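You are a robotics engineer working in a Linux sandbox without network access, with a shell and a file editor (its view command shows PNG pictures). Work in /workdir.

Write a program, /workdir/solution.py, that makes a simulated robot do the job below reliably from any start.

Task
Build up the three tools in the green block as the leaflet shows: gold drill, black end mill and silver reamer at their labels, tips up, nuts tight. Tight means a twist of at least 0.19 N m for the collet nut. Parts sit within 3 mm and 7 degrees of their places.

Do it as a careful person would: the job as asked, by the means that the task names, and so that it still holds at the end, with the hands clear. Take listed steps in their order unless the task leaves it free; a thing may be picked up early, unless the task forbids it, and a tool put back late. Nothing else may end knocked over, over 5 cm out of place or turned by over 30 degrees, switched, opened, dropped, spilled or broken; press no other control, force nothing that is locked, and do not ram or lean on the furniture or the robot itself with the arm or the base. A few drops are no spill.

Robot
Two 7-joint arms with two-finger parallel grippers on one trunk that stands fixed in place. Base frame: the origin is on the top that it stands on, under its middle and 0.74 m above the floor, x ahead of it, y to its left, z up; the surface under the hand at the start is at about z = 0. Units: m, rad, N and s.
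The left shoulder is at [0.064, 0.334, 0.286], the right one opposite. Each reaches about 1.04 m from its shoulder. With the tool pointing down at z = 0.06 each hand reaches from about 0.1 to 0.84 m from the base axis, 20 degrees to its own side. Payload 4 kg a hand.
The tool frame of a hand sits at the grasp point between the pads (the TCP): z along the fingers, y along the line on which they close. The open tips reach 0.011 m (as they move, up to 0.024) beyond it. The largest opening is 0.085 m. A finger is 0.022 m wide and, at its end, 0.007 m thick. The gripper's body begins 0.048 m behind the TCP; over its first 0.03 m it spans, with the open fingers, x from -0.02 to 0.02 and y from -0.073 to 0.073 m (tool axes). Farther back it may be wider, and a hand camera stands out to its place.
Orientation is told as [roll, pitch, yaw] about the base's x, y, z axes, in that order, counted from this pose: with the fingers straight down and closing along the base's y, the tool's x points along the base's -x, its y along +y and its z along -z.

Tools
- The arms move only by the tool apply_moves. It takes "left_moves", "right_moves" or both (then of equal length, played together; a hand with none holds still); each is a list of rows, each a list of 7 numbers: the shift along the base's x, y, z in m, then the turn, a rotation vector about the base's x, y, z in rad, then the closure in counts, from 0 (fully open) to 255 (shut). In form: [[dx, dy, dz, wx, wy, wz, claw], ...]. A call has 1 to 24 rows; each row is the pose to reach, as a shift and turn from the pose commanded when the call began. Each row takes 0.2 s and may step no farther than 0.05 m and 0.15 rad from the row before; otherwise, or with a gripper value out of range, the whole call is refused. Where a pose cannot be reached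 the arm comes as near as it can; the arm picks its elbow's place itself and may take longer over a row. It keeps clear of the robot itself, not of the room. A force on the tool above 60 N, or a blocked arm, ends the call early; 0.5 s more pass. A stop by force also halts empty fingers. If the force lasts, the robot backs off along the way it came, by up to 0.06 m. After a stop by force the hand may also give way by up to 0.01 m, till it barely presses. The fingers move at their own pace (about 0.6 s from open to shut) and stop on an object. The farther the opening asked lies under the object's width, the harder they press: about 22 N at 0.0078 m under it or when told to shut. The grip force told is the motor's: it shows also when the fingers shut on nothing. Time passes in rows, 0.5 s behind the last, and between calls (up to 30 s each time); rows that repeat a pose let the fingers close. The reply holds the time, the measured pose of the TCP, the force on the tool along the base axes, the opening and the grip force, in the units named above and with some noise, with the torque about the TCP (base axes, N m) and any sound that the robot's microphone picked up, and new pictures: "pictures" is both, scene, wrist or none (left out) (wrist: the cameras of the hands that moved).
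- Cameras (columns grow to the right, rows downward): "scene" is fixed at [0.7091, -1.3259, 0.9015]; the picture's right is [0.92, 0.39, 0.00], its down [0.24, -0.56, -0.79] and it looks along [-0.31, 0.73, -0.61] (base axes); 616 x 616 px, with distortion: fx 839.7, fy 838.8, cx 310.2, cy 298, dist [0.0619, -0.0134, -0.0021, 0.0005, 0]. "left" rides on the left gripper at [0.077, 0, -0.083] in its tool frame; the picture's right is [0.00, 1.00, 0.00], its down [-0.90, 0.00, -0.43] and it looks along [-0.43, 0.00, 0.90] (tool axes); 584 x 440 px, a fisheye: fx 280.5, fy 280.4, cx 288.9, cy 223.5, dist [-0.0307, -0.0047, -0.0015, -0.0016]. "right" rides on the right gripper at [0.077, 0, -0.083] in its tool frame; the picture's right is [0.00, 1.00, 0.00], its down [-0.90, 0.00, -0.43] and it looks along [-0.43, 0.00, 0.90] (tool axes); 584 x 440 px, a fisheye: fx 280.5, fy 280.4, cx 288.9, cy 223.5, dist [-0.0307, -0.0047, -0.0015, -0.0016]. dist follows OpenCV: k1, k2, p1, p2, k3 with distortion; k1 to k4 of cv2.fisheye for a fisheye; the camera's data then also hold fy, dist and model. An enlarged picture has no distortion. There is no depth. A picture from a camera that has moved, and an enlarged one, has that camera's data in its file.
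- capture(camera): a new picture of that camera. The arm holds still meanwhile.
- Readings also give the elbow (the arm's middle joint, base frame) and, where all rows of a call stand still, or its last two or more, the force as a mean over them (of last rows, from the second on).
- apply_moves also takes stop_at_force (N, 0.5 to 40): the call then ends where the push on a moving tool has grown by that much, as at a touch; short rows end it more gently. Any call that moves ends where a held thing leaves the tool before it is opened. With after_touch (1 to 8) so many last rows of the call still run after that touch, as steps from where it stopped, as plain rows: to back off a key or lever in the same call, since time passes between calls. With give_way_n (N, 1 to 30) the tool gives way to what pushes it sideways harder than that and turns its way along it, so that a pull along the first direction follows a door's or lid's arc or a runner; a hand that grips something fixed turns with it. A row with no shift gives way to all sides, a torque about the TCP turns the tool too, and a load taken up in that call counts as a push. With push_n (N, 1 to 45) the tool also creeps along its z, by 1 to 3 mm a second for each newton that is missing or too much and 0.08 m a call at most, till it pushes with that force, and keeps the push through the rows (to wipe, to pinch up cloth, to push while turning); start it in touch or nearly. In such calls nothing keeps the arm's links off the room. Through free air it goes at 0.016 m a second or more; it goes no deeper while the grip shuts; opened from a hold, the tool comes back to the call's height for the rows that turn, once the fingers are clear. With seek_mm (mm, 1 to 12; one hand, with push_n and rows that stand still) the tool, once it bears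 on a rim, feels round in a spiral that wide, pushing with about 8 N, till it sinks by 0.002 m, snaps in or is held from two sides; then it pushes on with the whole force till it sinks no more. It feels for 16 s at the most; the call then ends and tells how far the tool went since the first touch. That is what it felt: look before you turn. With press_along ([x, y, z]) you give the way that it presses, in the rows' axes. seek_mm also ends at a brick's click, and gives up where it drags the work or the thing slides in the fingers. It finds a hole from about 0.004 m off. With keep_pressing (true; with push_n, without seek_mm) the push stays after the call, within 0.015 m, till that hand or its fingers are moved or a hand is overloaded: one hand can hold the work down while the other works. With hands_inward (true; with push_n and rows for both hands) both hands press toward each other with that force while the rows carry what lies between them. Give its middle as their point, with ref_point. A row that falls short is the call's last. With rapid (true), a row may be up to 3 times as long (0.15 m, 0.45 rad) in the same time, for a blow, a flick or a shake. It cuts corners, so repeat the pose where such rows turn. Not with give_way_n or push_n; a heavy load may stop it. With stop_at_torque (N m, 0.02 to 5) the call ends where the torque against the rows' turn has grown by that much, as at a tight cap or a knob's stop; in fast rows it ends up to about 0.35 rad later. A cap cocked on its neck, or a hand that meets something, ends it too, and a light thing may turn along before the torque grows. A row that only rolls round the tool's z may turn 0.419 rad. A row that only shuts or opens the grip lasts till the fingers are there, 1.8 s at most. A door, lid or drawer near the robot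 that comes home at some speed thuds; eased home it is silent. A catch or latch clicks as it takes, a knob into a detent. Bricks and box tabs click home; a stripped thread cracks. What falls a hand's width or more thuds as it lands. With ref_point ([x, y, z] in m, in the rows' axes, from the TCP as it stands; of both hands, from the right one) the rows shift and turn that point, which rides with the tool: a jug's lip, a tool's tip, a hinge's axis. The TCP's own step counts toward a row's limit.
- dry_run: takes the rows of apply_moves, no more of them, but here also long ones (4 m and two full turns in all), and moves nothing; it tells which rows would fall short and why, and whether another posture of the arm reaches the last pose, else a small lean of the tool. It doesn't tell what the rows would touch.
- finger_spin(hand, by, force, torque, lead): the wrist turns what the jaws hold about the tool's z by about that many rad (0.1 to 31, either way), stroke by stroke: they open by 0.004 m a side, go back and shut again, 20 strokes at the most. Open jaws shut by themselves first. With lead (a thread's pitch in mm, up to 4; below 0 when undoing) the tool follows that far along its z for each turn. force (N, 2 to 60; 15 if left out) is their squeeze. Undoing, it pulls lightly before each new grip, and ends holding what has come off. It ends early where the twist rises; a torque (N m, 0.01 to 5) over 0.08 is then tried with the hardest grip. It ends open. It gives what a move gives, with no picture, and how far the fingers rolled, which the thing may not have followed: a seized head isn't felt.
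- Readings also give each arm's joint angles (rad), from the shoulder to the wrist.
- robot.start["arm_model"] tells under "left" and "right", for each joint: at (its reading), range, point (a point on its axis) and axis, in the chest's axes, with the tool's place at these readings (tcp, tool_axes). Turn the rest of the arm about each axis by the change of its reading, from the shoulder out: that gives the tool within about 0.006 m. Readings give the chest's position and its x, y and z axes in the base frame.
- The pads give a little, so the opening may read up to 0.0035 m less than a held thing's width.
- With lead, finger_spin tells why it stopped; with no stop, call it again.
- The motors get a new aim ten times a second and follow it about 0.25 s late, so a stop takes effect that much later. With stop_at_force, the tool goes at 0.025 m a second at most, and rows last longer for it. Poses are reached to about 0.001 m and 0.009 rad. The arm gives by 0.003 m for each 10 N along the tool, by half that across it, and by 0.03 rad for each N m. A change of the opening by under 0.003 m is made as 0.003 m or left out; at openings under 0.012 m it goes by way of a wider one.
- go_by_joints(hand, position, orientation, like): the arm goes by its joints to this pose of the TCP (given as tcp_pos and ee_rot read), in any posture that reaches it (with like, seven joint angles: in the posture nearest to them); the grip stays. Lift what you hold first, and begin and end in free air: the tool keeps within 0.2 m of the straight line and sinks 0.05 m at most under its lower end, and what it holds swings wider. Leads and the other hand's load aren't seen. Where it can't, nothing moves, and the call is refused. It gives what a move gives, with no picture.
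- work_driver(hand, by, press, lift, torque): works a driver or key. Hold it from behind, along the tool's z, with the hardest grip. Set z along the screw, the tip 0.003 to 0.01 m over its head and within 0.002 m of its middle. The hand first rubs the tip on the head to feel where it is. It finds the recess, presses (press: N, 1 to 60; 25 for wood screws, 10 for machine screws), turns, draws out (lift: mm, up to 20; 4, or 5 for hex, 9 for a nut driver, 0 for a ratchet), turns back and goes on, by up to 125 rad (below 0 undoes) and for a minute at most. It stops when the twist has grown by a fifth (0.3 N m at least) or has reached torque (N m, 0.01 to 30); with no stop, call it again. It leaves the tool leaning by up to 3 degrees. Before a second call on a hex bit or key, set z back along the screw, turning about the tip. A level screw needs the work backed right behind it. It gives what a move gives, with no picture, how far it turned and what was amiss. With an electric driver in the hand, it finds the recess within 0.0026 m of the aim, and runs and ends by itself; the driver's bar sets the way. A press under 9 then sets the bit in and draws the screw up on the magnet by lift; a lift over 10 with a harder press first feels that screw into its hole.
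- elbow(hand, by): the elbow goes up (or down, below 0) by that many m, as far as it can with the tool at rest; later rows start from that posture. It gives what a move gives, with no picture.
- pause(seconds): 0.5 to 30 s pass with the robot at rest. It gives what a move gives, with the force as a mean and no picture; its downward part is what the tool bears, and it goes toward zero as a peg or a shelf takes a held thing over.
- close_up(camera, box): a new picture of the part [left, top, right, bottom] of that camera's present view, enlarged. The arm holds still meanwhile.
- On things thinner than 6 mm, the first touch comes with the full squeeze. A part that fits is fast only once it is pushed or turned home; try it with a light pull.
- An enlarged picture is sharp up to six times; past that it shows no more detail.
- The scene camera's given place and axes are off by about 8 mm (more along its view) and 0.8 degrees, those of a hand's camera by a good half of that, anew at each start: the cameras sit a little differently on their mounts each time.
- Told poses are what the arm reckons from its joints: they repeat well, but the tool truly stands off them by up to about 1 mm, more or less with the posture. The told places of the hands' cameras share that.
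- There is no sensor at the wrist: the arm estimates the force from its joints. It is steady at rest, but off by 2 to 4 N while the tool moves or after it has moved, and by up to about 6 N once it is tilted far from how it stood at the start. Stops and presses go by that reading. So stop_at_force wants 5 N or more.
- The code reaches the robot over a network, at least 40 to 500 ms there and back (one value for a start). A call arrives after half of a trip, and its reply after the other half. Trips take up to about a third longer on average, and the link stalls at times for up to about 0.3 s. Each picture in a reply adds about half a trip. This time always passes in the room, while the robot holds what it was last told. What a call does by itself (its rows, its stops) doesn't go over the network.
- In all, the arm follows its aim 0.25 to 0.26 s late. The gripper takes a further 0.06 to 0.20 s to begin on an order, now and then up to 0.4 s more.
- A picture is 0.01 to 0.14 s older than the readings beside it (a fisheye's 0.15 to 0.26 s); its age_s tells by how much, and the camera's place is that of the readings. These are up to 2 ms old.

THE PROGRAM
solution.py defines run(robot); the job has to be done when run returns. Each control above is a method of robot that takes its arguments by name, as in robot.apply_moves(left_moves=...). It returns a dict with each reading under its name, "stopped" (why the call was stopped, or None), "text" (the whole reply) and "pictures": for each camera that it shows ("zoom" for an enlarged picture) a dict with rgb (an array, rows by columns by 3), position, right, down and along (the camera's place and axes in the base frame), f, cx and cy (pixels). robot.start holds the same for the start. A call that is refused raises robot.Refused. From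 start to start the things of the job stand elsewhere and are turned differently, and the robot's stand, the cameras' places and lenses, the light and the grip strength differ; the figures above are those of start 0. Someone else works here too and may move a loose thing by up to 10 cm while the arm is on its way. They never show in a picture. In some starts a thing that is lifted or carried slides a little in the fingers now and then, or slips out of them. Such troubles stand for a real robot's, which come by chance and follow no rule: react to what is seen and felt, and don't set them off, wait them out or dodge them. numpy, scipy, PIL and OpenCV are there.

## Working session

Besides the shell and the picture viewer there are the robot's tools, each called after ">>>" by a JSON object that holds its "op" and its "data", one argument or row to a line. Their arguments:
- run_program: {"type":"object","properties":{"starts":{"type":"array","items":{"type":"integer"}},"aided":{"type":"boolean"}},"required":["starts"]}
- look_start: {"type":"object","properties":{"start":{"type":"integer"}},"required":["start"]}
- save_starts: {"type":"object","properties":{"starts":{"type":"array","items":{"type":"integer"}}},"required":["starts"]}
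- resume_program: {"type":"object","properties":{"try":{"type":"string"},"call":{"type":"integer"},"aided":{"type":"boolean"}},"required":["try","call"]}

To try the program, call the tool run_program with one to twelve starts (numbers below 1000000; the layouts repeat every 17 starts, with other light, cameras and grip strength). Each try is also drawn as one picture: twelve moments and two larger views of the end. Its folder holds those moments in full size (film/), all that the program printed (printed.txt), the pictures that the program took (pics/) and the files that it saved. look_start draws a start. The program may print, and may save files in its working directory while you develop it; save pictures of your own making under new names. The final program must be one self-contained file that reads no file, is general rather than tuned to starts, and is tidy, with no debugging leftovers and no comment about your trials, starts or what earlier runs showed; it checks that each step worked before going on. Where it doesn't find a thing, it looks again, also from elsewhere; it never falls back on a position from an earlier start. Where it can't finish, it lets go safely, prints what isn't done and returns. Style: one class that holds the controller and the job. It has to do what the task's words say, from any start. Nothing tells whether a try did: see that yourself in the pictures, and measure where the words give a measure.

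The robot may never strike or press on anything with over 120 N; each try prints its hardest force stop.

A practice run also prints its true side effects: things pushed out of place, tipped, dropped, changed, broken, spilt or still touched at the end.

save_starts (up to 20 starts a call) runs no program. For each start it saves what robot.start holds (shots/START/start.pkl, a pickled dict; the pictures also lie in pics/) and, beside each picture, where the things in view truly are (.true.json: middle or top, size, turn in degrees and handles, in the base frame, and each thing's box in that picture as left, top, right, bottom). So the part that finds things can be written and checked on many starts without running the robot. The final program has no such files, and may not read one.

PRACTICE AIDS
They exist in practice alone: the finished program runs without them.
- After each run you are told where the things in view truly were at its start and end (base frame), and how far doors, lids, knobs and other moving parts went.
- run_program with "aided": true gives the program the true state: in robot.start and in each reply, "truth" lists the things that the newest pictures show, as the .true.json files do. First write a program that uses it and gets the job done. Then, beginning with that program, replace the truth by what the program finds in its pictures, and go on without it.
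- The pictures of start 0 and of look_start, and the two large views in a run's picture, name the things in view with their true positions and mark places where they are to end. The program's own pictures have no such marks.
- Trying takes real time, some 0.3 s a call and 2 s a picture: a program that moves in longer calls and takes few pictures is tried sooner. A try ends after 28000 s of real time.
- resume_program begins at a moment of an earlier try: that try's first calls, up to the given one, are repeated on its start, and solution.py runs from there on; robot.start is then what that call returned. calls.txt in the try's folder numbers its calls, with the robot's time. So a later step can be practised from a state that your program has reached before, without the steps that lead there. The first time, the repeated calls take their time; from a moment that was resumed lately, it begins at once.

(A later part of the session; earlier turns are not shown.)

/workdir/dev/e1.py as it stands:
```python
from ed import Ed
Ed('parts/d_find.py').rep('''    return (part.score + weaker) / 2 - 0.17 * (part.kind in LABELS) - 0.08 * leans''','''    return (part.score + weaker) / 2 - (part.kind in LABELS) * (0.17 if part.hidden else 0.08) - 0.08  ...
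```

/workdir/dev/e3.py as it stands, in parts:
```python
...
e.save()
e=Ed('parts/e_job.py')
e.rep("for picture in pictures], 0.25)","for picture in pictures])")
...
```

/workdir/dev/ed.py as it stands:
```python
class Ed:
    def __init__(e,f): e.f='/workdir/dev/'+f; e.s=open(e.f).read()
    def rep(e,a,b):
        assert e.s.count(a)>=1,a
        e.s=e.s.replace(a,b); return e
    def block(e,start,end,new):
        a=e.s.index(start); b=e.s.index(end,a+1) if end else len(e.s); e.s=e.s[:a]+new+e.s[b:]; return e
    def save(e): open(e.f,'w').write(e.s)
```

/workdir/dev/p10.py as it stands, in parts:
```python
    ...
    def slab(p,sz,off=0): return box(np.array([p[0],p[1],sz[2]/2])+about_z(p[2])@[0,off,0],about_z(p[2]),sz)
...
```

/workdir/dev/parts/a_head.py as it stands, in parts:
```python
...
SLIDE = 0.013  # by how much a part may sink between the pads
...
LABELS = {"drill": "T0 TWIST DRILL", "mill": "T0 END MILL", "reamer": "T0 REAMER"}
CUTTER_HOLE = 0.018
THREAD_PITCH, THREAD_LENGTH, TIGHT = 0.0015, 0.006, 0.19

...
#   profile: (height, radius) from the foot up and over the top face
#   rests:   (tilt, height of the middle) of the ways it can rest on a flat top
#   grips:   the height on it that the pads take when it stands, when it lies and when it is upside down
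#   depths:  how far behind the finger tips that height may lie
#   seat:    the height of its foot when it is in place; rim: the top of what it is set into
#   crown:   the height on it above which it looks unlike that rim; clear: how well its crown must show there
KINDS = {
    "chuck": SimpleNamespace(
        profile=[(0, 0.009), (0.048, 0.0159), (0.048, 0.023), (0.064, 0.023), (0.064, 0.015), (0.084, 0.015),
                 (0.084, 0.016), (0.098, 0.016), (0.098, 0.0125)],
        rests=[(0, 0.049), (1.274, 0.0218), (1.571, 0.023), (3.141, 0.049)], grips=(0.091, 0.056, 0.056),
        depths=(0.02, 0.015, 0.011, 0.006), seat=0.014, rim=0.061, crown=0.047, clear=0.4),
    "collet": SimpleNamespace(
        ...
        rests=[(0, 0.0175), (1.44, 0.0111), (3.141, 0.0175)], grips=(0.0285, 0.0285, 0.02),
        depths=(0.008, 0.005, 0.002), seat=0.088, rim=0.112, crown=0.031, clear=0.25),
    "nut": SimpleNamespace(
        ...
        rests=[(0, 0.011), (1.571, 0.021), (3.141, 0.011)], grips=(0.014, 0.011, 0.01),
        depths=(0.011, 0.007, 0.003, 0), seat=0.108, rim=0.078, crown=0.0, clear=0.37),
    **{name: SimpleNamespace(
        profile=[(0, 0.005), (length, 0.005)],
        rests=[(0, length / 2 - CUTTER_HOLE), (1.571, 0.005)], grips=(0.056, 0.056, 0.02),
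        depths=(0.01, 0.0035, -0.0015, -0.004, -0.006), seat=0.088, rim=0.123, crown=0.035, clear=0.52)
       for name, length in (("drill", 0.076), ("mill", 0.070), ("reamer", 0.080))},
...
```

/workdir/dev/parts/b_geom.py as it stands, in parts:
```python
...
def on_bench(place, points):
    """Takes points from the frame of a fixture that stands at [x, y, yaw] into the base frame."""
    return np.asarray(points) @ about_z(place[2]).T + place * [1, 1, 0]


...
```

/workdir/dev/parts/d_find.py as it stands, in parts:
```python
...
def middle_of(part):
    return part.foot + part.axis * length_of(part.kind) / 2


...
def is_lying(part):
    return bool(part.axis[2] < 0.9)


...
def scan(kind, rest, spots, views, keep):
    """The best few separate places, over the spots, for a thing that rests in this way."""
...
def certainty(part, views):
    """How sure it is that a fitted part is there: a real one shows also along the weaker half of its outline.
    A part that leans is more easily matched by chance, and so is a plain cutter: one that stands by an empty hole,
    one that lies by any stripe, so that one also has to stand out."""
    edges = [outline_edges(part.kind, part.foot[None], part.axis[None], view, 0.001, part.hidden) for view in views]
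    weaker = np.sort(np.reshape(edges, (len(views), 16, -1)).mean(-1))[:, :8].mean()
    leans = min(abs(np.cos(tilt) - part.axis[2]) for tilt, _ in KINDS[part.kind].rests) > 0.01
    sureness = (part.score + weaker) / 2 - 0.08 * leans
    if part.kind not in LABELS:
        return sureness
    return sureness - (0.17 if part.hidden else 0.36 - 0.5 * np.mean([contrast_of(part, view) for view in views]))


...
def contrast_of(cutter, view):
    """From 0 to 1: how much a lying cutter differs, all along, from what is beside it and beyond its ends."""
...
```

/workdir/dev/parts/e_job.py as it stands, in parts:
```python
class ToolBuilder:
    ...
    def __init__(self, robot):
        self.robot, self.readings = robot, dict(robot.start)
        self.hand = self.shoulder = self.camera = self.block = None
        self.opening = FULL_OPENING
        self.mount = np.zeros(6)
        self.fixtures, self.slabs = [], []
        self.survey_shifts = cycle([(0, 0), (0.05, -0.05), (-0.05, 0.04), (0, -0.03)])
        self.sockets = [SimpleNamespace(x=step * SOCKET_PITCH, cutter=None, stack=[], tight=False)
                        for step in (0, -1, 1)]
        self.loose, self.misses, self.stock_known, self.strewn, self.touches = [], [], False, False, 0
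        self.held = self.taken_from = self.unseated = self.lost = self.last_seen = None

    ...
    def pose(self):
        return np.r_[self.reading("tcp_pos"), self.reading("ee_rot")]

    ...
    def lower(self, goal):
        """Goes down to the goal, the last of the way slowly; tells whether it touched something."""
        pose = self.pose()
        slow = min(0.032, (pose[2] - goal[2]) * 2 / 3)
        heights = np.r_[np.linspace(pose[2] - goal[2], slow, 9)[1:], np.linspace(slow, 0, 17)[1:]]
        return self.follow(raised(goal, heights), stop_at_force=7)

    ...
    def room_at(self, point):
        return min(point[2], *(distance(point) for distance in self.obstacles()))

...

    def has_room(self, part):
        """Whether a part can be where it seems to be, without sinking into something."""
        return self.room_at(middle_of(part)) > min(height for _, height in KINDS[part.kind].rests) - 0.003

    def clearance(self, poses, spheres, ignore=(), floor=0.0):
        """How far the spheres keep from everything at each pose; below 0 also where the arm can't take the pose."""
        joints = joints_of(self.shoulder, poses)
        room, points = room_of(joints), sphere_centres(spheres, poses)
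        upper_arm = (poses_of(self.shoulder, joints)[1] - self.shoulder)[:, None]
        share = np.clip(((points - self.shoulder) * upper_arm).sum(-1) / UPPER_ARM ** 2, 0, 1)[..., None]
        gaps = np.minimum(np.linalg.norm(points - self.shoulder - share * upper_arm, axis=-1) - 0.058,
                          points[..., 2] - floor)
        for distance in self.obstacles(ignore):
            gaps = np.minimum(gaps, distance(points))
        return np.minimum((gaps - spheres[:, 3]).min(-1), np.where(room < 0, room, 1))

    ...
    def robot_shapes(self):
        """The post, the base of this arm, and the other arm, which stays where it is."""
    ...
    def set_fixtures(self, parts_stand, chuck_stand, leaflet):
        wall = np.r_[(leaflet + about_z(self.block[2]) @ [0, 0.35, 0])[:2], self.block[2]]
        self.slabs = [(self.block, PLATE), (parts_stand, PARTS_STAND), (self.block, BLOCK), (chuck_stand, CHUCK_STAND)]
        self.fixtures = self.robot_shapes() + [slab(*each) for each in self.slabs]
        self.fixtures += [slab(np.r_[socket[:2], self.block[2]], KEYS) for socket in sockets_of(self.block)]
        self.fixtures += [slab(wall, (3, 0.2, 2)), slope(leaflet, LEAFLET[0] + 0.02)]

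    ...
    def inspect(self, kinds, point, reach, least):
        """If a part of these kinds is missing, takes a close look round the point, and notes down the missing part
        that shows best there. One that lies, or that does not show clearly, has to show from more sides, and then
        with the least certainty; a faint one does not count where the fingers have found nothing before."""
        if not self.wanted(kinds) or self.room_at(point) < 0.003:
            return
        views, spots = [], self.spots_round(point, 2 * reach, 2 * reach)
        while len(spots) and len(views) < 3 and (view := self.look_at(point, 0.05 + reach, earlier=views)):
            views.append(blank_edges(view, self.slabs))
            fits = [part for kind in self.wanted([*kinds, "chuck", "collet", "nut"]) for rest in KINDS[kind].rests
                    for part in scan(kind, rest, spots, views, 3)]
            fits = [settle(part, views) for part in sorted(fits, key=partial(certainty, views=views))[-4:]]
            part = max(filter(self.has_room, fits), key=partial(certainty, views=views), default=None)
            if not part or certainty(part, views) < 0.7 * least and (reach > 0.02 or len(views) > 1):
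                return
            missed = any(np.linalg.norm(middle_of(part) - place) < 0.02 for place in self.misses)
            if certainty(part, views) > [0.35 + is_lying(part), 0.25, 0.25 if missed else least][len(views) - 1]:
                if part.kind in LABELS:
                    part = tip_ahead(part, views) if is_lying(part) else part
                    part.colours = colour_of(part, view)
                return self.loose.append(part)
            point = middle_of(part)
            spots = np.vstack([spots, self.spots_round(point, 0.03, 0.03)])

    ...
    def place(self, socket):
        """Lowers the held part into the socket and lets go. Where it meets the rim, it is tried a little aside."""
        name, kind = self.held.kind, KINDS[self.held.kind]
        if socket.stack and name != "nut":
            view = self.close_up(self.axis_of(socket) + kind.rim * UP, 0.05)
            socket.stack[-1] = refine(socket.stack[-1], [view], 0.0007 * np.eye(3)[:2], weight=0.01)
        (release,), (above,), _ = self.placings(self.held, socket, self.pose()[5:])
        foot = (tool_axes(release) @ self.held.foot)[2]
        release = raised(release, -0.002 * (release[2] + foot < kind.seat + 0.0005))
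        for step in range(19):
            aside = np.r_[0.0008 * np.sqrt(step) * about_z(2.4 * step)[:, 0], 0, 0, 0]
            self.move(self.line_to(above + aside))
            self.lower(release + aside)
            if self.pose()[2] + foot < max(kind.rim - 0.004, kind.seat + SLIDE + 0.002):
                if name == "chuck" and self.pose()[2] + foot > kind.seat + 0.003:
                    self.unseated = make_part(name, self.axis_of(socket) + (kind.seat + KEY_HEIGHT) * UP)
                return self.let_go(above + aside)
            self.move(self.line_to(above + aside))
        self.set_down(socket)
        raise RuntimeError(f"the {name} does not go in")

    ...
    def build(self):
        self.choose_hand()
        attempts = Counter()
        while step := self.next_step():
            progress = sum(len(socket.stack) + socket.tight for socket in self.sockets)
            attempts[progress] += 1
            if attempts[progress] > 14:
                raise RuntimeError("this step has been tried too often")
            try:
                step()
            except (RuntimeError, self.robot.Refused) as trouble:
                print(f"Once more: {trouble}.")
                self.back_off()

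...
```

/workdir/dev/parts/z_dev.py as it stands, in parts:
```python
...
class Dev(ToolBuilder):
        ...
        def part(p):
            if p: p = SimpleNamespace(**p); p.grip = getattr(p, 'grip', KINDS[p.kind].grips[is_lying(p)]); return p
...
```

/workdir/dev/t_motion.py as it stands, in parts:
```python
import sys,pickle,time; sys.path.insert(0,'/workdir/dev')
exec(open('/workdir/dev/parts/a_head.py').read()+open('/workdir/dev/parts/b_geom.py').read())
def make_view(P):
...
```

```bash
cd /workdir/dev; cat ds.py; echo ------; cat fin.py; echo -----; cat mock.py | head -60
```

```text
"""dataset of close looks"""
from fin import *
import re
class R: start=pickle.load(open(sorted(glob.glob('/workdir/runs/031_start37/state_*.pkl'))[0],'rb'))['readings']; Refused=KeyError
def job(hand,block,places,readings=None):
    J=ToolBuilder(R); J.hand=hand; J.shoulder=SHOULDERS[hand]; J.block=np.array(block)
    if readings: J.readings=readings
    if places is not None: J.set_fixtures(*places)
    return J
def arr(s): return np.array(s.replace(',',' ').split(),float)
def views_of(e):
    return [loadv(f) if f.endswith('pkl') else view_of(pic(f),e.mount) for f in e.files]
if __name__=='__main__':
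    E=[]
    for d in sorted(glob.glob('../runs/02[678]_*')+glob.glob('../runs/031_*')):
        st=sorted(glob.glob(d+'/state_*.pkl'))
        if not st: continue
        S=pickle.load(open(st[0],'rb')); last=0; vs={int(f[-8:-4]):f for f in glob.glob(d+'/v_*.pkl')}; places=None
        for l in open(d+'/log.txt'):
            m=re.match(r'\[(\d+) ',l)
            if not m: continue
            n=int(m.group(1))
            if '] fixtures' in l:
                A=[arr(x) for x in re.findall(r'\[([-\d., e]+)\]',l[l.index('fixtures'):])]; block,places=A[0],A[2:]; last=n
            elif '] labels' in l: last=n
            elif '] inspect' in l and places:
                fs=[vs[k] for k in range(last+1,n+1) if k in vs][-3:]; last=n
                if not fs: continue
                point=arr(re.search(r"'\] \[([^\]]*)\]",l).group(1)); wide="'chuck', 'collet'" in l.split('->')[0]
                T=[(NAME[t['name']],np.array(t['centre']),t['tilt']) for f in fs for t in pickle.load(open(f,'rb'))['truth'] if t['name'] in NAME]
                E.append(SimpleNamespace(files=fs,hand=S['hand'],readings=S['readings'],block=block,places=places,point=point,reach=0.036 if wide else 0.012,truth=T,tag=d[8:]+f':{n}',found='NOTHING' not in l))
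    T102=[('chuck',[0.297,-0.269,0.063],0),('collet',[0.285,-0.393,0.011],83),('drill',[0.469,-0.522,0.044],0),('chuck',[0.23,-0.202,0.063],0),('collet',[0.297,-0.269,0.106],0),('mill',[0.508,-0.462,0.041],0),('chuck',[0.364,-0.336,0.063],0),('collet',[0.23,-0.201,0.106],0),('reamer',[0.429,-0.582,0.046],0),('nut',[0.477,-0.614,0.035],0),('nut',[0.517,-0.554,0.035],0),('nut',[0.557,-0.494,0.035],0)]
    T105=[('chuck',[0.235,0.366,0.049],0),('collet',[0.197,0.427,0.018],0),('drill',[0.094,0.119,0.044],0),('chuck',[0.449,0.241,0.049],0),('collet',[0.406,0.184,0.018],0),('mill',[0.147,0.071,0.041],0),('chuck',[0.247,0.516,0.049],0),('collet',[0.181,0.33,0.018],0),('reamer',[0.042,0.168,0.046],0),('nut',[0.002,0.126,0.035],0),('nut',[0.055,0.077,0.035],0),('nut',[0.108,0.028,0.035],0)]
    for d,hand,first,T,like in [('../runs/032_start102','right',316,T102,'031_start39'),('../runs/032_start105','left',42,T105,'031_start37')]:
        b,m=rig(d,hand,41); rd=pickle.load(open(sorted(glob.glob(f'../runs/{like}/state_*.pkl'))[0],'rb'))['readings']
        J=job(hand,b,None,rd); got=[]; sf=J.set_fixtures; J.set_fixtures=lambda *a:(got.append(a),sf(*a))
        J.map_fixtures([view_of(pic(f),m) for f in files(d) if 1<num(f)<31 and 'zoom' not in f])
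        cur=None
        for f in files(d):
            if num(f)<first or 'zoom' not in f: cur=None; continue
            P=json.load(open(f[:-3]+'json')); P['rgb']=np.zeros((2,2,3),np.uint8); v=make_view(P,m); w,h=Image.open(f).size
            ray=np.r_[(np.array([w,h])/2-v.centre)/v.focal,1]@v.axes; aim=v.eye+ray*(v.eye[2]-0.022)/-ray[2]
            if cur and len(cur.files)<3 and np.linalg.norm(aim-cur.last)<0.035: cur.files.append(f); cur.last=aim
            else: cur=SimpleNamespace(files=[f],hand=hand,readings=rd,block=b,places=got[0],point=aim,last=aim,reach=0.036,mount=m,truth=[(k,np.array(c),t) for k,c,t in T],tag=d[8:]+f':{num(f)}',found=None); E.append(cur)
    pickle.dump(E,open('ds.pkl','wb')); print(len(E),Counter((len(e.files),e.found) for e in E))
------
"""views of a run of the final build"""
from common import *
import json
CAMAX=np.array([[0,1,0],[-0.903,0,-0.43],[-0.43,0,0.903]])
def pic(f):
    P=json.load(open(f[:-3]+'json')); P['rgb']=np.array(Image.open(f).convert('RGB'))
    if P.get('model')=='fisheye':
        A=Rotation.from_matrix(np.array([P['right'],P['down'],P['along']]).T@CAMAX).as_matrix()
        P['pose']=np.r_[P['position']-A@CAMERA_PLACE,Rotation.from_matrix(A@FINGERS_DOWN).as_euler('xyz')]
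    return P
def files(d): return sorted(glob.glob(d+'/pics/*.png'),key=lambda f:int(f.split('/')[-1].split('_')[0]))
def num(f): return int(f.split('/')[-1].split('_')[0])
def rig(d,hand,last=45):
    fs=[f for f in files(d) if 1<num(f)<last]
    wide=[view_of(pic(f)) for f in fs if 'zoom' not in f]; close=[view_of(pic(f)) for f in fs if 'zoom' in f]
    b=fit_block(wide,find_block(wide)); b,m=calibrate(wide+close,b,np.zeros(6))
    return b,m
-----
"""kinematic mock: planner feasibility"""
from common import *
import json
LOOK=int(os.environ.get("LOOK",0))
cal=pickle.load(open('cal.pkl','rb')); fix=pickle.load(open('fix.pkl','rb'))
HEAD={(4,'chuck'):[-135],(5,'collet'):[40],(16,'collet'):[-44],(10,'chuck'):[-93]}
def head(s,t):
    if s==9: return -2 if t['yaw']==85 else 44
    return HEAD[s,NAME[t['name']]][0]
def true_parts(s):
    P=[]
    for t in truths(load(s)):
        if t['name'] not in NAME: continue
        k=NAME[t['name']]; tilt=np.radians(t['tilt']); ax=about_z(np.radians(head(s,t)))@[np.sin(tilt),0,np.cos(tilt)] if t['tilt']>5 else UP
        c=np.array(t['centre'])
        c[2]=min(KINDS[k].rests,key=lambda r:abs(r[0]-tilt))[1]+(0.024 if c[2]>.03 and k!='chuck' else 0)
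        p=make_part(k,c-ax*length_of(k)/2,ax,0.018 if k in LABELS else 0.)
        p.score=1; P.append(p)
    return P
class Refused(Exception): pass
class Bot:
    Refused=Refused
    def __init__(b,s): b.start=pickle.load(open(f'/workdir/shots/{s}/start.pkl','rb')); b.t=0; b.n=0; b.log=[]
    def dry_run(b,**k): return {'text':'every row'}
    def elbow(b,**k): return {}
    def go_by_joints(b,hand,position,orientation,like):
        b.t+=2.5; b.n+=1; b.g=getattr(b,'g',0)+1
        return {hand+'_tcp_pos':position,hand+'_ee_rot':orientation,'stopped':None}
    def apply_moves(b,**k):
        J=b.J; rows=np.array(k[J.hand+'_moves']); p=J.pose(); assert 1<=len(rows)<=24
        st=np.diff(rows[:,:3],axis=0,prepend=[[0,0,0]]); R=Rotation.from_rotvec(np.vstack([[0,0,0],rows[:,3:6]])); dr=(R[1:]*R[:-1].inv())
        rv=dr.as_rotvec(); z=tool_axes(p)[:,2]; roll=np.linalg.norm(np.cross(rv,z),axis=1)<1e-3
        if np.linalg.norm(st,axis=1).max()>.05 or (dr.magnitude()>np.where(k.get('rapid',0),.45,np.where(roll,.419,.15))).any(): raise Refused(f'step {np.linalg.norm(st,axis=1).max()} {dr.magnitude().max()}')
        A=R[-1].as_matrix()@tool_axes(p); e=Rotation.from_matrix(A@FINGERS_DOWN).as_euler('xyz')
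        b.t+=.2*len(rows)+.7+(np.linalg.norm(st,axis=1).sum()/.025 if 'stop_at_force' in k else 0); b.n+=1
        w=FULL_OPENING-rows[-1,6]*METRES_PER_COUNT
        if rows[-1,6]>250: w=J.mockw
        return {J.hand+'_tcp_pos':p[:3]+rows[-1,:3],J.hand+'_ee_rot':e,J.hand+'_gripper_width':w,'stopped':None,J.hand+'_torque':[0,0,0.3*(rows[-1,6]>250)]}
import common
common.refine=lambda part,*a,**k: SimpleNamespace(**dict(vars(part),score=1))
common.outline_match=lambda *a: 1
common.certainty=lambda *a,**k: 1
class M(ToolBuilder):
    def close_up(J,point,r):
        px,d=J.pixel_of(point)
        if not(20<px[0]<564 and 20<px[1]<420): print('      out of view',px)
        return None
    def sighting(J,name,socket,h):
        p=make_part(name,J.axis_of(socket)+(KINDS[name].seat if len(socket.stack)<4 else .102)*UP); p.score=1; return p,[None]
    def take_hold(J,part,socket=None):
        J.mockw=width_of(part)
        if not super().take_hold(part,socket): return False
        P=J.taken_from
        J.note+=' '+f'{part.kind} at {middle_of(part)[:2].round(2)} tilt {np.degrees(np.arccos(part.axis[2])):.0f} rp {np.degrees(P[3:5]).round()} lean {np.degrees(np.arctan2(J.held.axis[0],-J.held.axis[2])):.0f} gap {1e3*J.clearance(P[None],hand_spheres(J.mockw+PLAY))[0]:.1f}'
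        return True
    def come_round(J,socket,part,*a):
        J.mockw=width_of(part); st=super().come_round(socket,part,*a); J.note2+=f' stroke lean {np.degrees(st[0,4]):.0f} n {len(st)}'; return st
    def set_down(J,s):
        super().set_down(s); J.note+=f' -> down {middle_of(J.loose[-1]).round(2)} rp {np.degrees(J.pose()[3:5]).round()}'
    def drag_out(J,c):
```

```bash
cd /workdir/dev; cp -r parts /tmp/parts_034; python3 - <<'EOF'
from ed import Ed
e=Ed('parts/a_head.py')
e.rep('''CUTTER_HOLE = 0.018
''','''CUTTER_HOLES, CUTTER_HOLE_DEPTH = [[0, y, 0] for y in (-0.072, 0, 0.072)], 0.018  # in the parts' stand
''')
e.rep('''#   rests:   (tilt, height of the middle) of the ways it can rest on a flat top
''','''#   rests:   (tilt, height of the middle) of the ways it can rest on a flat top, or in a hole in one
''')
e.rep('''#   crown:   the height''','''#   sunk:    the height of its foot below which it is safe to let go
#   crown:   the height''')
e.rep("seat=0.014, rim=0.061, crown","seat=0.014, rim=0.061, sunk=0.057, crown")
e.rep("seat=0.088, rim=0.112, crown","seat=0.088, rim=0.112, sunk=0.108, crown")
e.rep("seat=0.108, rim=0.078, crown","seat=0.108, rim=0.078, sunk=0.123, crown")
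e.rep("seat=0.088, rim=0.123, crown","seat=0.088, rim=0.123, sunk=0.111, crown")
e.rep("rests=[(0, length / 2 - CUTTER_HOLE), (1.571, 0.005)]","rests=[(0, length / 2 - CUTTER_HOLE_DEPTH), (0, length / 2), (1.571, 0.005)]")
e.save()
e=Ed('parts/d_find.py')
e.rep('''    return sureness - (0.17 if part.hidden else 0.36 - 0.5 * np.mean([contrast_of(part, view) for view in views]))''',
'''    return sureness - (0.36 - 0.5 * np.mean([contrast_of(part, view) for view in views]) if is_lying(part) else 0.17)''')
e.save()
e=Ed('parts/e_job.py')
e.block('    def has_room(self','    def clearance(self','''    def has_room(self, part):
        """Whether a part can be where it seems to be, without sinking into something or standing on a hole."""
        over_hole = np.linalg.norm((self.holes - part.foot)[:, :2], axis=1).min() < 0.01
        if part.kind in LABELS and not is_lying(part) and over_hole != bool(part.hidden):
            return False
        return self.room_at(middle_of(part)) > min(height for _, height in KINDS[part.kind].rests) - 0.003

''')
e.rep('''        self.fixtures, self.slabs = [], []
''','''        self.fixtures, self.slabs, self.holes = [], [], []
''')
e.rep('''        self.fixtures = self.robot_shapes() + [slab(*each) for each in self.slabs]
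''','''        self.holes = on_bench(parts_stand, CUTTER_HOLES)
        self.fixtures = self.robot_shapes() + [slab(*each) for each in self.slabs]
''')
e.rep('''                    for part in scan(kind, rest, spots, views, 3)]
''','''                    for part in scan(kind, rest, spots, views, 3) if self.has_room(part)]
''')
e.rep('''            if certainty(part, views) > [0.35 + is_lying(part), 0.25,''','''            fallen = is_lying(part) or part.kind in LABELS and not part.hidden
            if certainty(part, views) > [0.35 + fallen, 0.25,''')
e.rep("One that lies, or that does not show clearly,","One that fell, or that does not show clearly,")
e.block('''        if socket.stack and name != "nut":
            view''','''        (release,), (above,), _''','')
e.rep('''            self.lower(release + aside)
            if self.pose()[2] + foot < max(kind.rim - 0.004, kind.seat + SLIDE + 0.002):''','''            self.lower(release + aside)
            if self.pose()[2] + foot < kind.sunk:''')
e.rep("for step in range(19):","for step in range(12):")
e.rep("attempts[progress] > 14","attempts[progress] > 20")
e.save()
EOF
grep -n "CUTTER_HOLE\b" parts/*.py *.py | head; cat common.py | head -40; for s in 120 213 110; do echo == $s; grep -E "inspect.*(drill|mill|reamer) mid.*true tilt (0|1) " ../runs/034_start$s/log.txt | grep -vE "ERR \[ ?-?[0-2]\.[0-9]? +-?[0-2]\.[0-9]? +-?[0-2]\.[0-9]?\]" | cut -c1-220; grep -h UNFOUND ../runs/034_start$s/log.txt | cut -c1-250; done
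```

```text
import sys,pickle,time,glob,os; sys.path.insert(0,'/workdir')
from mont import mont
for f in sorted(glob.glob('/workdir/dev/parts/[a-e]_*.py')): exec(compile(open(f).read(),f,'exec'))
np.set_printoptions(precision=4,suppress=True,linewidth=170)
def load(s):
    return pickle.load(open(glob.glob(f'/workdir/runs/01[78]_start{s}/pics.pkl')[0],'rb'))
def view_of(P,mount=np.zeros(6)):
    hand=()
    if 'pose' in P:
        sp=hand_spheres(P.get('width',0.0853)); hand=np.c_[P['pose'][:3]+sp[:,:3]@tool_axes(P['pose']).T,sp[:,3]]
    v=make_view(P,mount,hand); v.tag=P.get('tag'); return v
def truths(Ps):
    T={}
    for P in Ps:
        for t in P.get('truth') or []: T[(t['name'],*np.round(t['centre'],2))]=t
    return list(T.values())
STARTS=[1,2,3,4,5,6,7,9,10,12,13,16]
NAME={'collet chuck':'chuck','collet':'collet','collet nut':'nut','twist drill':'drill','end mill':'mill','reamer':'reamer'}
def draw(v,parts,im=None):
    im=v.rgb.copy() if im is None else im
    for p in parts:
        sight=unit(v.eye-p.foot-p.axis*length_of(p.kind)*.7); st=int(round(np.degrees(np.arccos(sight@p.axis))/4))
        X=contours(p.kind,p.hidden,64)[st][0]@frame_along(p.axis,sight).T+p.foot
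        for k,u in enumerate(project(v,X)): cv2.circle(im,(int(u[0]*16),int(u[1]*16)),20,(255,0,0) if k<64 else (0,255,255),-1,cv2.LINE_AA,4)
    return im
def loadv(f):
    P=pickle.load(open(f,'rb')); P['rgb']=cv2.imdecode(P['rgb'],cv2.IMREAD_UNCHANGED); v=view_of(P,P['mount']); v.P=P; return v
== 120
[71 152s 252r] inspect ['drill'] [ 0.3637 -0.566   0.044 ] -> drill mid [ 0.3647 -0.5656  0.044 ] tilt 0.0 score 0.65 ERR [-0.3  1.4 -2. ] true tilt 0 yaw -74.0 [('drill', 0.65), ('drill', 0.25), ('drill', 0.23)]
[73 155s 257r] inspect ['drill'] [ 0.502  -0.5261  0.044 ] -> mill mid [ 0.503  -0.5262  0.041 ] tilt 0.0 score 0.65 ERR [-0.   0.8  0. ] true tilt 0 yaw -74.0 [('mill', 0.65), ('mill', 0.26), ('mill', 0.22)]
[75 157s 261r] inspect ['drill'] [ 0.4329 -0.5461  0.044 ] -> reamer mid [ 0.4337 -0.5455  0.046 ] tilt 0.0 score 0.58 ERR [-0.3  1.5  2. ] true tilt 0 yaw -74.0 [('reamer', 0.58), ('reamer', 0.32), ('reamer', 0.17)]
[226 491s 754r] inspect ['reamer'] [ 0.3647 -0.5656  0.046 ] -> drill mid [ 0.3632 -0.5654  0.044 ] tilt 0.0 score 0.66 ERR [-1.8  1.6 -2. ] true tilt 0 yaw -74.0 [('drill', 0.66), ('drill', 0.23), ('drill', 0.22)]
[228 493s 757r] inspect ['mill'] [ 0.503  -0.5262  0.041 ] -> mill mid [ 0.5023 -0.526   0.041 ] tilt 0.0 score 0.61 ERR [-0.7  1.   0. ] true tilt 0 yaw -74.0 [('mill', 0.61), ('mill', 0.25), ('mill', 0.24)]
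[232 500s 768r] inspect ['drill'] [ 0.4337 -0.5455  0.044 ] -> reamer mid [ 0.4331 -0.5457  0.046 ] tilt 0.0 score 0.57 ERR [-0.9  1.3  2. ] true tilt 0 yaw -74.0 [('reamer', 0.57), ('reamer', 0.54), ('reamer', 0.27)]
[331 746s 1153r] inspect ['reamer'] [ 0.3632 -0.5654  0.046 ] -> drill mid [ 0.3644 -0.5654  0.044 ] tilt 0.0 score 0.66 ERR [-0.6  1.6 -2. ] true tilt 0 yaw -74.0 [('drill', 0.66), ('drill', 0.28), ('drill', 0.17)]
[333 748s 1157r] inspect ['drill'] [ 0.4331 -0.5457  0.044 ] -> mill mid [ 0.4334 -0.5461  0.041 ] tilt 0.0 score 0.62 ERR [-0.6  0.9 -3. ] true tilt 0 yaw -74.0 [('mill', 0.62), ('mill', 0.3), ('mill', 0.3)]
[335 752s 1164r] inspect ['reamer'] [ 0.4789 -0.4989  0.046 ] -> reamer mid [ 0.4795 -0.4992  0.046 ] tilt 0.0 score 0.72 ERR [ -1.5  -0.2 -13. ] true tilt 0 yaw -117.0 [('reamer', 0.72), ('reamer', 0.34), ('reamer', 0.1
[395 871s 1336r] inspect ['reamer'] [ 0.3644 -0.5654  0.046 ] -> drill mid [ 0.3644 -0.5654  0.044 ] tilt 0.0 score 0.66 ERR [-0.6  1.6 -2. ] true tilt 0 yaw -74.0 [('drill', 0.66), ('drill', 0.26), ('drill', 0.24)]
[853 2011s 2970r] inspect ['chuck', 'collet'] [ 0.2631 -0.244   0.075 ] -> reamer mid [ 0.2685 -0.2482  0.085 ] tilt 0.0 score 0.50 ERR [ -1.5  -0.2 -15. ] true tilt 0 yaw -95.0 [('reamer', 0.5), ('reamer', 0.45), ('ream
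[1350 3126s 4319r] UNFOUND {'name': 'reamer', 'centre': [0.355, -0.438, 0.04], 'size': [0.01, 0.01, 0.08], 'yaw': -63.0, 'tilt': 0, 'foot_top_z': [0.0, 0.08]}
== 213
[47 89s 169r] inspect ['drill'] [ 0.552  -0.3587  0.044 ] -> drill mid [ 0.5515 -0.3599  0.044 ] tilt 0.0 score 0.59 ERR [0.5 0.1 3. ] true tilt 0 yaw -44.0 [('drill', 0.59), ('drill', 0.26), ('drill', 0.24)]
[49 91s 173r] inspect ['drill'] [ 0.4528 -0.4623  0.044 ] -> mill mid [ 0.4524 -0.4638  0.041 ] tilt 0.0 score 0.60 ERR [ 0.4  0.2 -5. ] true tilt 0 yaw -44.0 [('mill', 0.6), ('mill', 0.3), ('mill', 0.2)]
[51 92s 177r] inspect ['drill'] [ 0.5022 -0.412   0.044 ] -> reamer mid [ 0.5021 -0.4109  0.046 ] tilt 0.0 score 0.59 ERR [0.1 1.1 2. ] true tilt 0 yaw -44.0 [('reamer', 0.59), ('reamer', 0.27), ('reamer', 0.26)]
[298 636s 1008r] inspect ['reamer'] [ 0.4524 -0.4638  0.046 ] -> drill mid [ 0.4524 -0.4628  0.044 ] tilt 0.0 score 0.65 ERR [ 0.4  1.2 -2. ] true tilt 0 yaw -44.0 [('drill', 0.65), ('drill', 0.25), ('drill', 0.23)]
[300 638s 1013r] inspect ['drill'] [ 0.5021 -0.4109  0.044 ] -> mill mid [ 0.5035 -0.4122  0.041 ] tilt 0.0 score 0.64 ERR [ 1.5 -0.2 -3. ] true tilt 0 yaw -44.0 [('mill', 0.64), ('mill', 0.3), ('mill', 0.26)]
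[302 641s 1020r] inspect ['reamer'] [ 0.482  -0.3153  0.046 ] -> reamer mid [ 0.4818 -0.317   0.046 ] tilt 0.0 score 0.56 ERR [  0.8  -0.  -13. ] true tilt 0 yaw -43.0 [('reamer', 0.56), ('reamer', 0.56), ('reamer', 0.31
[353 731s 1149r] inspect ['reamer'] [ 0.4524 -0.4628  0.046 ] -> drill mid [ 0.4533 -0.464   0.044 ] tilt 0.0 score 0.66 ERR [ 1.3 -0.  -2. ] true tilt 0 yaw -44.0 [('drill', 0.66), ('drill', 0.28), ('drill', 0.26)]
[355 732s 1152r] inspect ['drill'] [ 0.5035 -0.4122  0.044 ] -> mill mid [ 0.5031 -0.4113  0.041 ] tilt 0.0 score 0.63 ERR [ 1.1  0.7 -3. ] true tilt 0 yaw -44.0 [('mill', 0.63), ('mill', 0.35), ('mill', 0.33)]
[779 1684s 2537r] inspect ['chuck', 'collet'] [ 0.4302 -0.3373  0.02  ] -> reamer mid [ 0.3977 -0.31    0.013 ] tilt 90.0 score 0.03 ERR [-104.3  102.   -31. ] true tilt 0 yaw -44.0 [('reamer', 0.33), ('reamer', 0.31), (
[810 1742s 2644r] inspect ['reamer'] [ 0.4533 -0.464   0.046 ] -> drill mid [ 0.4536 -0.4638  0.044 ] tilt 0.0 score 0.68 ERR [ 1.6  0.2 -2. ] true tilt 0 yaw -44.0 [('drill', 0.68), ('drill', 0.26), ('drill', 0.15)]
[812 1745s 2650r] inspect ['drill'] [ 0.5031 -0.4113  0.044 ] -> mill mid [ 0.5031 -0.4123  0.041 ] tilt 0.0 score 0.65 ERR [ 1.1 -0.3 -3. ] true tilt 0 yaw -44.0 [('mill', 0.65), ('mill', 0.34), ('mill', 0.32)]
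[1257 2679s 3805r] UNFOUND {'name': 'end mill', 'centre': [0.555, 0.035, -0.735], 'size': [0.01, 0.01, 0.07], 'yaw': -145.0, 'tilt': 90, 'foot_top_z': [-0.742, -0.728]}
== 110
[54 98s 176r] inspect ['drill'] [ 0.3709 -0.5967  0.044 ] -> drill mid [ 0.3715 -0.5972  0.044 ] tilt 0.0 score 0.58 ERR [-0.5 -1.2 -2. ] true tilt 0 yaw -39.0 [('drill', 0.58), ('drill', 0.19), ('drill', 0.16)]
[56 101s 181r] inspect ['drill'] [ 0.4615 -0.4853  0.044 ] -> mill mid [ 0.4618 -0.4849  0.041 ] tilt 0.0 score 0.64 ERR [-0.2 -0.9  0. ] true tilt 0 yaw -39.0 [('mill', 0.64), ('mill', 0.24), ('mill', 0.23)]
[58 102s 185r] inspect ['drill'] [ 0.4163 -0.5412  0.044 ] -> reamer mid [ 0.4162 -0.5414  0.046 ] tilt 0.0 score 0.57 ERR [-0.8 -1.4  2. ] true tilt 0 yaw -39.0 [('reamer', 0.57), ('reamer', 0.28), ('reamer', 0.28)]
[210 414s 651r] inspect ['reamer'] [ 0.3715 -0.5972  0.046 ] -> drill mid [ 0.3712 -0.5971  0.044 ] tilt 0.0 score 0.63 ERR [-0.8 -1.1 -2. ] true tilt 0 yaw -39.0 [('drill', 0.63), ('drill', 0.22), ('collet', 0.12)]
[212 416s 657r] inspect ['mill'] [ 0.4618 -0.4849  0.041 ] -> mill mid [ 0.4614 -0.4853  0.041 ] tilt 0.0 score 0.68 ERR [-0.6 -1.3  0. ] true tilt 0 yaw -39.0 [('mill', 0.68), ('mill', 0.31), ('mill', 0.28)]
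[214 418s 660r] inspect ['drill'] [ 0.4162 -0.5414  0.044 ] -> reamer mid [ 0.4161 -0.5415  0.046 ] tilt 0.0 score 0.59 ERR [-0.9 -1.5  2. ] true tilt 0 yaw -39.0 [('reamer', 0.59), ('reamer', 0.32), ('reamer', 0.3)]
[257 494s 768r] inspect ['reamer'] [ 0.3712 -0.5971  0.046 ] -> drill mid [ 0.3699 -0.5965  0.044 ] tilt 0.0 score 0.75 ERR [-2.1 -0.5 -2. ] true tilt 0 yaw -39.0 [('drill', 0.75), ('drill', 0.33), ('drill', 0.16)]
[259 496s 773r] inspect ['mill'] [ 0.4614 -0.4853  0.041 ] -> mill mid [ 0.4616 -0.4853  0.041 ] tilt 0.0 score 0.64 ERR [-0.4 -1.3  0. ] true tilt 0 yaw -39.0 [('mill', 0.64), ('mill', 0.33), ('mill', 0.29)]
[261 498s 776r] inspect ['drill'] [ 0.4161 -0.5415  0.044 ] -> reamer mid [ 0.4162 -0.541   0.046 ] tilt 0.0 score 0.63 ERR [-0.8 -1.   2. ] true tilt 0 yaw -39.0 [('reamer', 0.63), ('reamer', 0.37), ('reamer', 0.29)]
[313 610s 948r] inspect ['reamer'] [ 0.3699 -0.5965  0.046 ] -> drill mid [ 0.3705 -0.5969  0.044 ] tilt 0.0 score 0.74 ERR [-1.5 -0.9 -2. ] true tilt 0 yaw -39.0 [('drill', 0.74), ('drill', 0.33), ('drill', 0.19)]
[315 612s 953r] inspect ['mill'] [ 0.4616 -0.4853  0.041 ] -> mill mid [ 0.4618 -0.4848  0.041 ] tilt 0.0 score 0.64 ERR [-0.2 -0.8  0. ] true tilt 0 yaw -39.0 [('mill', 0.64), ('mill', 0.31), ('mill', 0.28)]
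[317 614s 956r] inspect ['drill'] [ 0.4162 -0.541   0.044 ] -> reamer mid [ 0.4159 -0.5415  0.046 ] tilt 0.0 score 0.64 ERR [-1.1 -1.5  2. ] true tilt 0 yaw -39.0 [('reamer', 0.64), ('reamer', 0.36), ('reamer', 0.29)]
[487 997s 1487r] inspect ['reamer'] [ 0.3705 -0.5969  0.046 ] -> drill mid [ 0.3704 -0.5971  0.044 ] tilt 0.0 score 0.73 ERR [-1.6 -1.1 -2. ] true tilt 0 yaw -39.0 [('drill', 0.73), ('drill', 0.28), ('collet', 0.11)]
[489 999s 1491r] inspect ['mill'] [ 0.4618 -0.4848  0.041 ] -> mill mid [ 0.4622 -0.4849  0.041 ] tilt 0.0 score 0.65 ERR [ 0.2 -0.9  0. ] true tilt 0 yaw -39.0 [('mill', 0.65), ('mill', 0.32), ('mill', 0.29)]
[491 1000s 1494r] inspect ['drill'] [ 0.4159 -0.5415  0.044 ] -> reamer mid [ 0.4161 -0.5413  0.046 ] tilt 0.0 score 0.62 ERR [-0.9 -1.3  2. ] true tilt 0 yaw -39.0 [('reamer', 0.62), ('reamer', 0.36), ('reamer', 0.28)]
[542 1100s 1620r] inspect ['reamer'] [ 0.3704 -0.5971  0.046 ] -> drill mid [ 0.3701 -0.5968  0.044 ] tilt 0.0 score 0.72 ERR [-1.9 -0.8 -2. ] true tilt 0 yaw -39.0 [('drill', 0.72), ('drill', 0.33), ('drill', 0.19)]
[544 1102s 1623r] inspect ['mill'] [ 0.4622 -0.4849  0.041 ] -> mill mid [ 0.4619 -0.4844  0.041 ] tilt 0.0 score 0.64 ERR [-0.1 -0.4  0. ] true tilt 0 yaw -39.0 [('mill', 0.64), ('mill', 0.32), ('mill', 0.28)]
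[546 1104s 1626r] inspect ['drill'] [ 0.4161 -0.5413  0.044 ] -> reamer mid [ 0.4149 -0.5409  0.046 ] tilt 0.0 score 0.61 ERR [-2.1 -0.9  2. ] true tilt 0 yaw -39.0 [('reamer', 0.61), ('reamer', 0.35), ('reamer', 0.29)]
[617 1257s 1880r] inspect ['mill'] [ 0.4619 -0.4844  0.041 ] -> mill mid [ 0.462  -0.4849  0.041 ] tilt 0.0 score 0.63 ERR [ 0.  -0.9  0. ] true tilt 0 yaw -39.0 [('mill', 0.63), ('mill', 0.34), ('mill', 0.29)]
[619 1258s 1884r] inspect ['drill'] [ 0.4149 -0.5409  0.044 ] -> reamer mid [ 0.4162 -0.5411  0.046 ] tilt 0.0 score 0.62 ERR [-0.8 -1.1  2. ] true tilt 0 yaw -39.0 [('reamer', 0.62), ('reamer', 0.38), ('reamer', 0.28)]
[771 1609s 2370r] inspect ['reamer'] [ 0.37  -0.597  0.046] -> drill mid [ 0.3701 -0.5968  0.044 ] tilt 0.0 score 0.72 ERR [-1.9 -0.8 -2. ] true tilt 0 yaw -39.0 [('drill', 0.72), ('drill', 0.3), ('collet', 0.09)]
[773 1611s 2377r] inspect ['mill'] [ 0.462  -0.4849  0.041 ] -> mill mid [ 0.4616 -0.4853  0.041 ] tilt 0.0 score 0.64 ERR [-0.4 -1.3  0. ] true tilt 0 yaw -39.0 [('mill', 0.64), ('mill', 0.29), ('mill', 0.28)]
[775 1612s 2384r] inspect ['drill'] [ 0.4162 -0.5411  0.044 ] -> reamer mid [ 0.4161 -0.5412  0.046 ] tilt 0.0 score 0.63 ERR [-0.9 -1.2  2. ] true tilt 0 yaw -39.0 [('reamer', 0.63), ('reamer', 0.35), ('reamer', 0.28)]
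[848 1744s 2660r] inspect ['reamer'] [ 0.3701 -0.5968  0.046 ] -> drill mid [ 0.3712 -0.597   0.044 ] tilt 0.0 score 0.72 ERR [-0.8 -1.  -2. ] true tilt 0 yaw -39.0 [('drill', 0.72), ('drill', 0.32), ('drill', 0.21)]
[850 1746s 2664r] inspect ['drill'] [ 0.4161 -0.5412  0.044 ] -> mill mid [ 0.4171 -0.5407  0.041 ] tilt 0.0 score 0.64 ERR [ 0.1 -0.7 -3. ] true tilt 0 yaw -39.0 [('mill', 0.64), ('mill', 0.39), ('mill', 0.31)]
[889 1822s 2770r] inspect ['reamer'] [ 0.3712 -0.597   0.046 ] -> drill mid [ 0.3704 -0.5971  0.044 ] tilt 0.0 score 0.75 ERR [-1.6 -1.1 -2. ] true tilt 0 yaw -39.0 [('drill', 0.75), ('drill', 0.34), ('drill', 0.23)]
[891 1824s 2774r] inspect ['drill'] [ 0.4171 -0.5407  0.044 ] -> mill mid [ 0.4158 -0.5412  0.041 ] tilt 0.0 score 0.65 ERR [-1.2 -1.2 -3. ] true tilt 0 yaw -39.0 [('mill', 0.65), ('mill', 0.41), ('mill', 0.31)]
[929 1898s 2880r] inspect ['reamer'] [ 0.3704 -0.5971  0.046 ] -> drill mid [ 0.3706 -0.5967  0.044 ] tilt 0.0 score 0.73 ERR [-1.4 -0.7 -2. ] true tilt 0 yaw -39.0 [('drill', 0.73), ('drill', 0.31), ('drill', 0.22)]
[931 1899s 2885r] inspect ['drill'] [ 0.4158 -0.5412  0.044 ] -> mill mid [ 0.4163 -0.5413  0.041 ] tilt 0.0 score 0.64 ERR [-0.7 -1.3 -3. ] true tilt 0 yaw -39.0 [('mill', 0.64), ('mill', 0.39), ('mill', 0.3)]
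[998 2022s 3091r] inspect ['reamer'] [ 0.3706 -0.5967  0.046 ] -> drill mid [ 0.3703 -0.5972  0.044 ] tilt 0.0 score 0.71 ERR [-1.7 -1.2 -2. ] true tilt 0 yaw -39.0 [('drill', 0.71), ('drill', 0.29), ('drill', 0.18)]
[1025 2074s 3171r] inspect ['chuck', 'collet'] [ 0.2596 -0.2626  0.075 ] -> reamer mid [ 0.2593 -0.2608  0.085 ] tilt 0.0 score 0.60 ERR [ -0.7  -1.8 -15. ] true tilt 0 yaw -32.0 [('reamer', 0.6), ('reamer', 0.33), ('rea
[1058 2128s 3245r] inspect ['reamer'] [ 0.3703 -0.5972  0.046 ] -> drill mid [ 0.3709 -0.5972  0.044 ] tilt 0.0 score 0.74 ERR [-1.1 -1.2 -2. ] true tilt 0 yaw -39.0 [('drill', 0.74), ('drill', 0.31), ('drill', 0.18)]
[1071 2154s 3274r] inspect ['chuck', 'collet'] [ 0.2575 -0.2605  0.075 ] -> reamer mid [ 0.2595 -0.2607  0.085 ] tilt 0.0 score 0.59 ERR [ -0.5  -1.7 -15. ] true tilt 0 yaw -32.0 [('reamer', 0.59), ('reamer', 0.34), ('re
[1104 2207s 3333r] inspect ['reamer'] [ 0.3709 -0.5972  0.046 ] -> drill mid [ 0.3697 -0.5965  0.044 ] tilt 0.0 score 0.73 ERR [-2.3 -0.5 -2. ] true tilt 0 yaw -39.0 [('drill', 0.73), ('drill', 0.32), ('drill', 0.21)]
[1125 2248s 3383r] inspect ['chuck', 'collet'] [ 0.2596 -0.2584  0.075 ] -> reamer mid [ 0.2595 -0.2605  0.085 ] tilt 0.0 score 0.61 ERR [ -0.5  -1.5 -15. ] true tilt 0 yaw -32.0 [('reamer', 0.61), ('reamer', 0.33), ('re
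[1159 2302s 3443r] inspect ['reamer'] [ 0.3697 -0.5965  0.046 ] -> drill mid [ 0.3706 -0.5971  0.044 ] tilt 0.0 score 0.75 ERR [-1.4 -1.1 -2. ] true tilt 0 yaw -39.0 [('drill', 0.75), ('drill', 0.31), ('drill', 0.18)]
[1190 2370s 3517r] inspect ['chuck', 'collet'] [ 0.2575 -0.2605  0.075 ] -> reamer mid [ 0.2589 -0.261   0.085 ] tilt 0.0 score 0.61 ERR [ -1.1  -2.  -15. ] true tilt 0 yaw -32.0 [('reamer', 0.61), ('reamer', 0.47), ('re
[1223 2425s 3575r] inspect ['reamer'] [ 0.3706 -0.5971  0.046 ] -> drill mid [ 0.3705 -0.5974  0.044 ] tilt 0.0 score 0.72 ERR [-1.5 -1.4 -2. ] true tilt 0 yaw -39.0 [('drill', 0.72), ('drill', 0.31), ('drill', 0.18)]
[1247 2473s 3631r] inspect ['chuck', 'collet'] [ 0.2617 -0.2647  0.075 ] -> reamer mid [ 0.2593 -0.2607  0.085 ] tilt 0.0 score 0.58 ERR [ -0.7  -1.7 -15. ] true tilt 0 yaw -32.0 [('reamer', 0.58), ('reamer', 0.33), ('re
[1280 2527s 3694r] inspect ['reamer'] [ 0.3705 -0.5974  0.046 ] -> drill mid [ 0.3699 -0.5972  0.044 ] tilt 0.0 score 0.72 ERR [-2.1 -1.2 -2. ] true tilt 0 yaw -39.0 [('drill', 0.72), ('drill', 0.31), ('drill', 0.22)]
[1293 2552s 3722r] inspect ['chuck', 'collet'] [ 0.2575 -0.2605  0.075 ] -> reamer mid [ 0.26   -0.2598  0.085 ] tilt 0.0 score 0.71 ERR [ -0.   -0.8 -15. ] true tilt 0 yaw -32.0 [('reamer', 0.71), ('reamer', 0.39), ('re
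[1353 2655s 3851r] inspect ['reamer'] [ 0.3541 -0.5435  0.046 ] -> reamer mid [ 0.3535 -0.5423  0.046 ] tilt 0.0 score 0.68 ERR [ -1.5  -0.3 -18. ] true tilt 0 yaw -67.0 [('reamer', 0.68), ('reamer', 0.32), ('reamer', 0.
```

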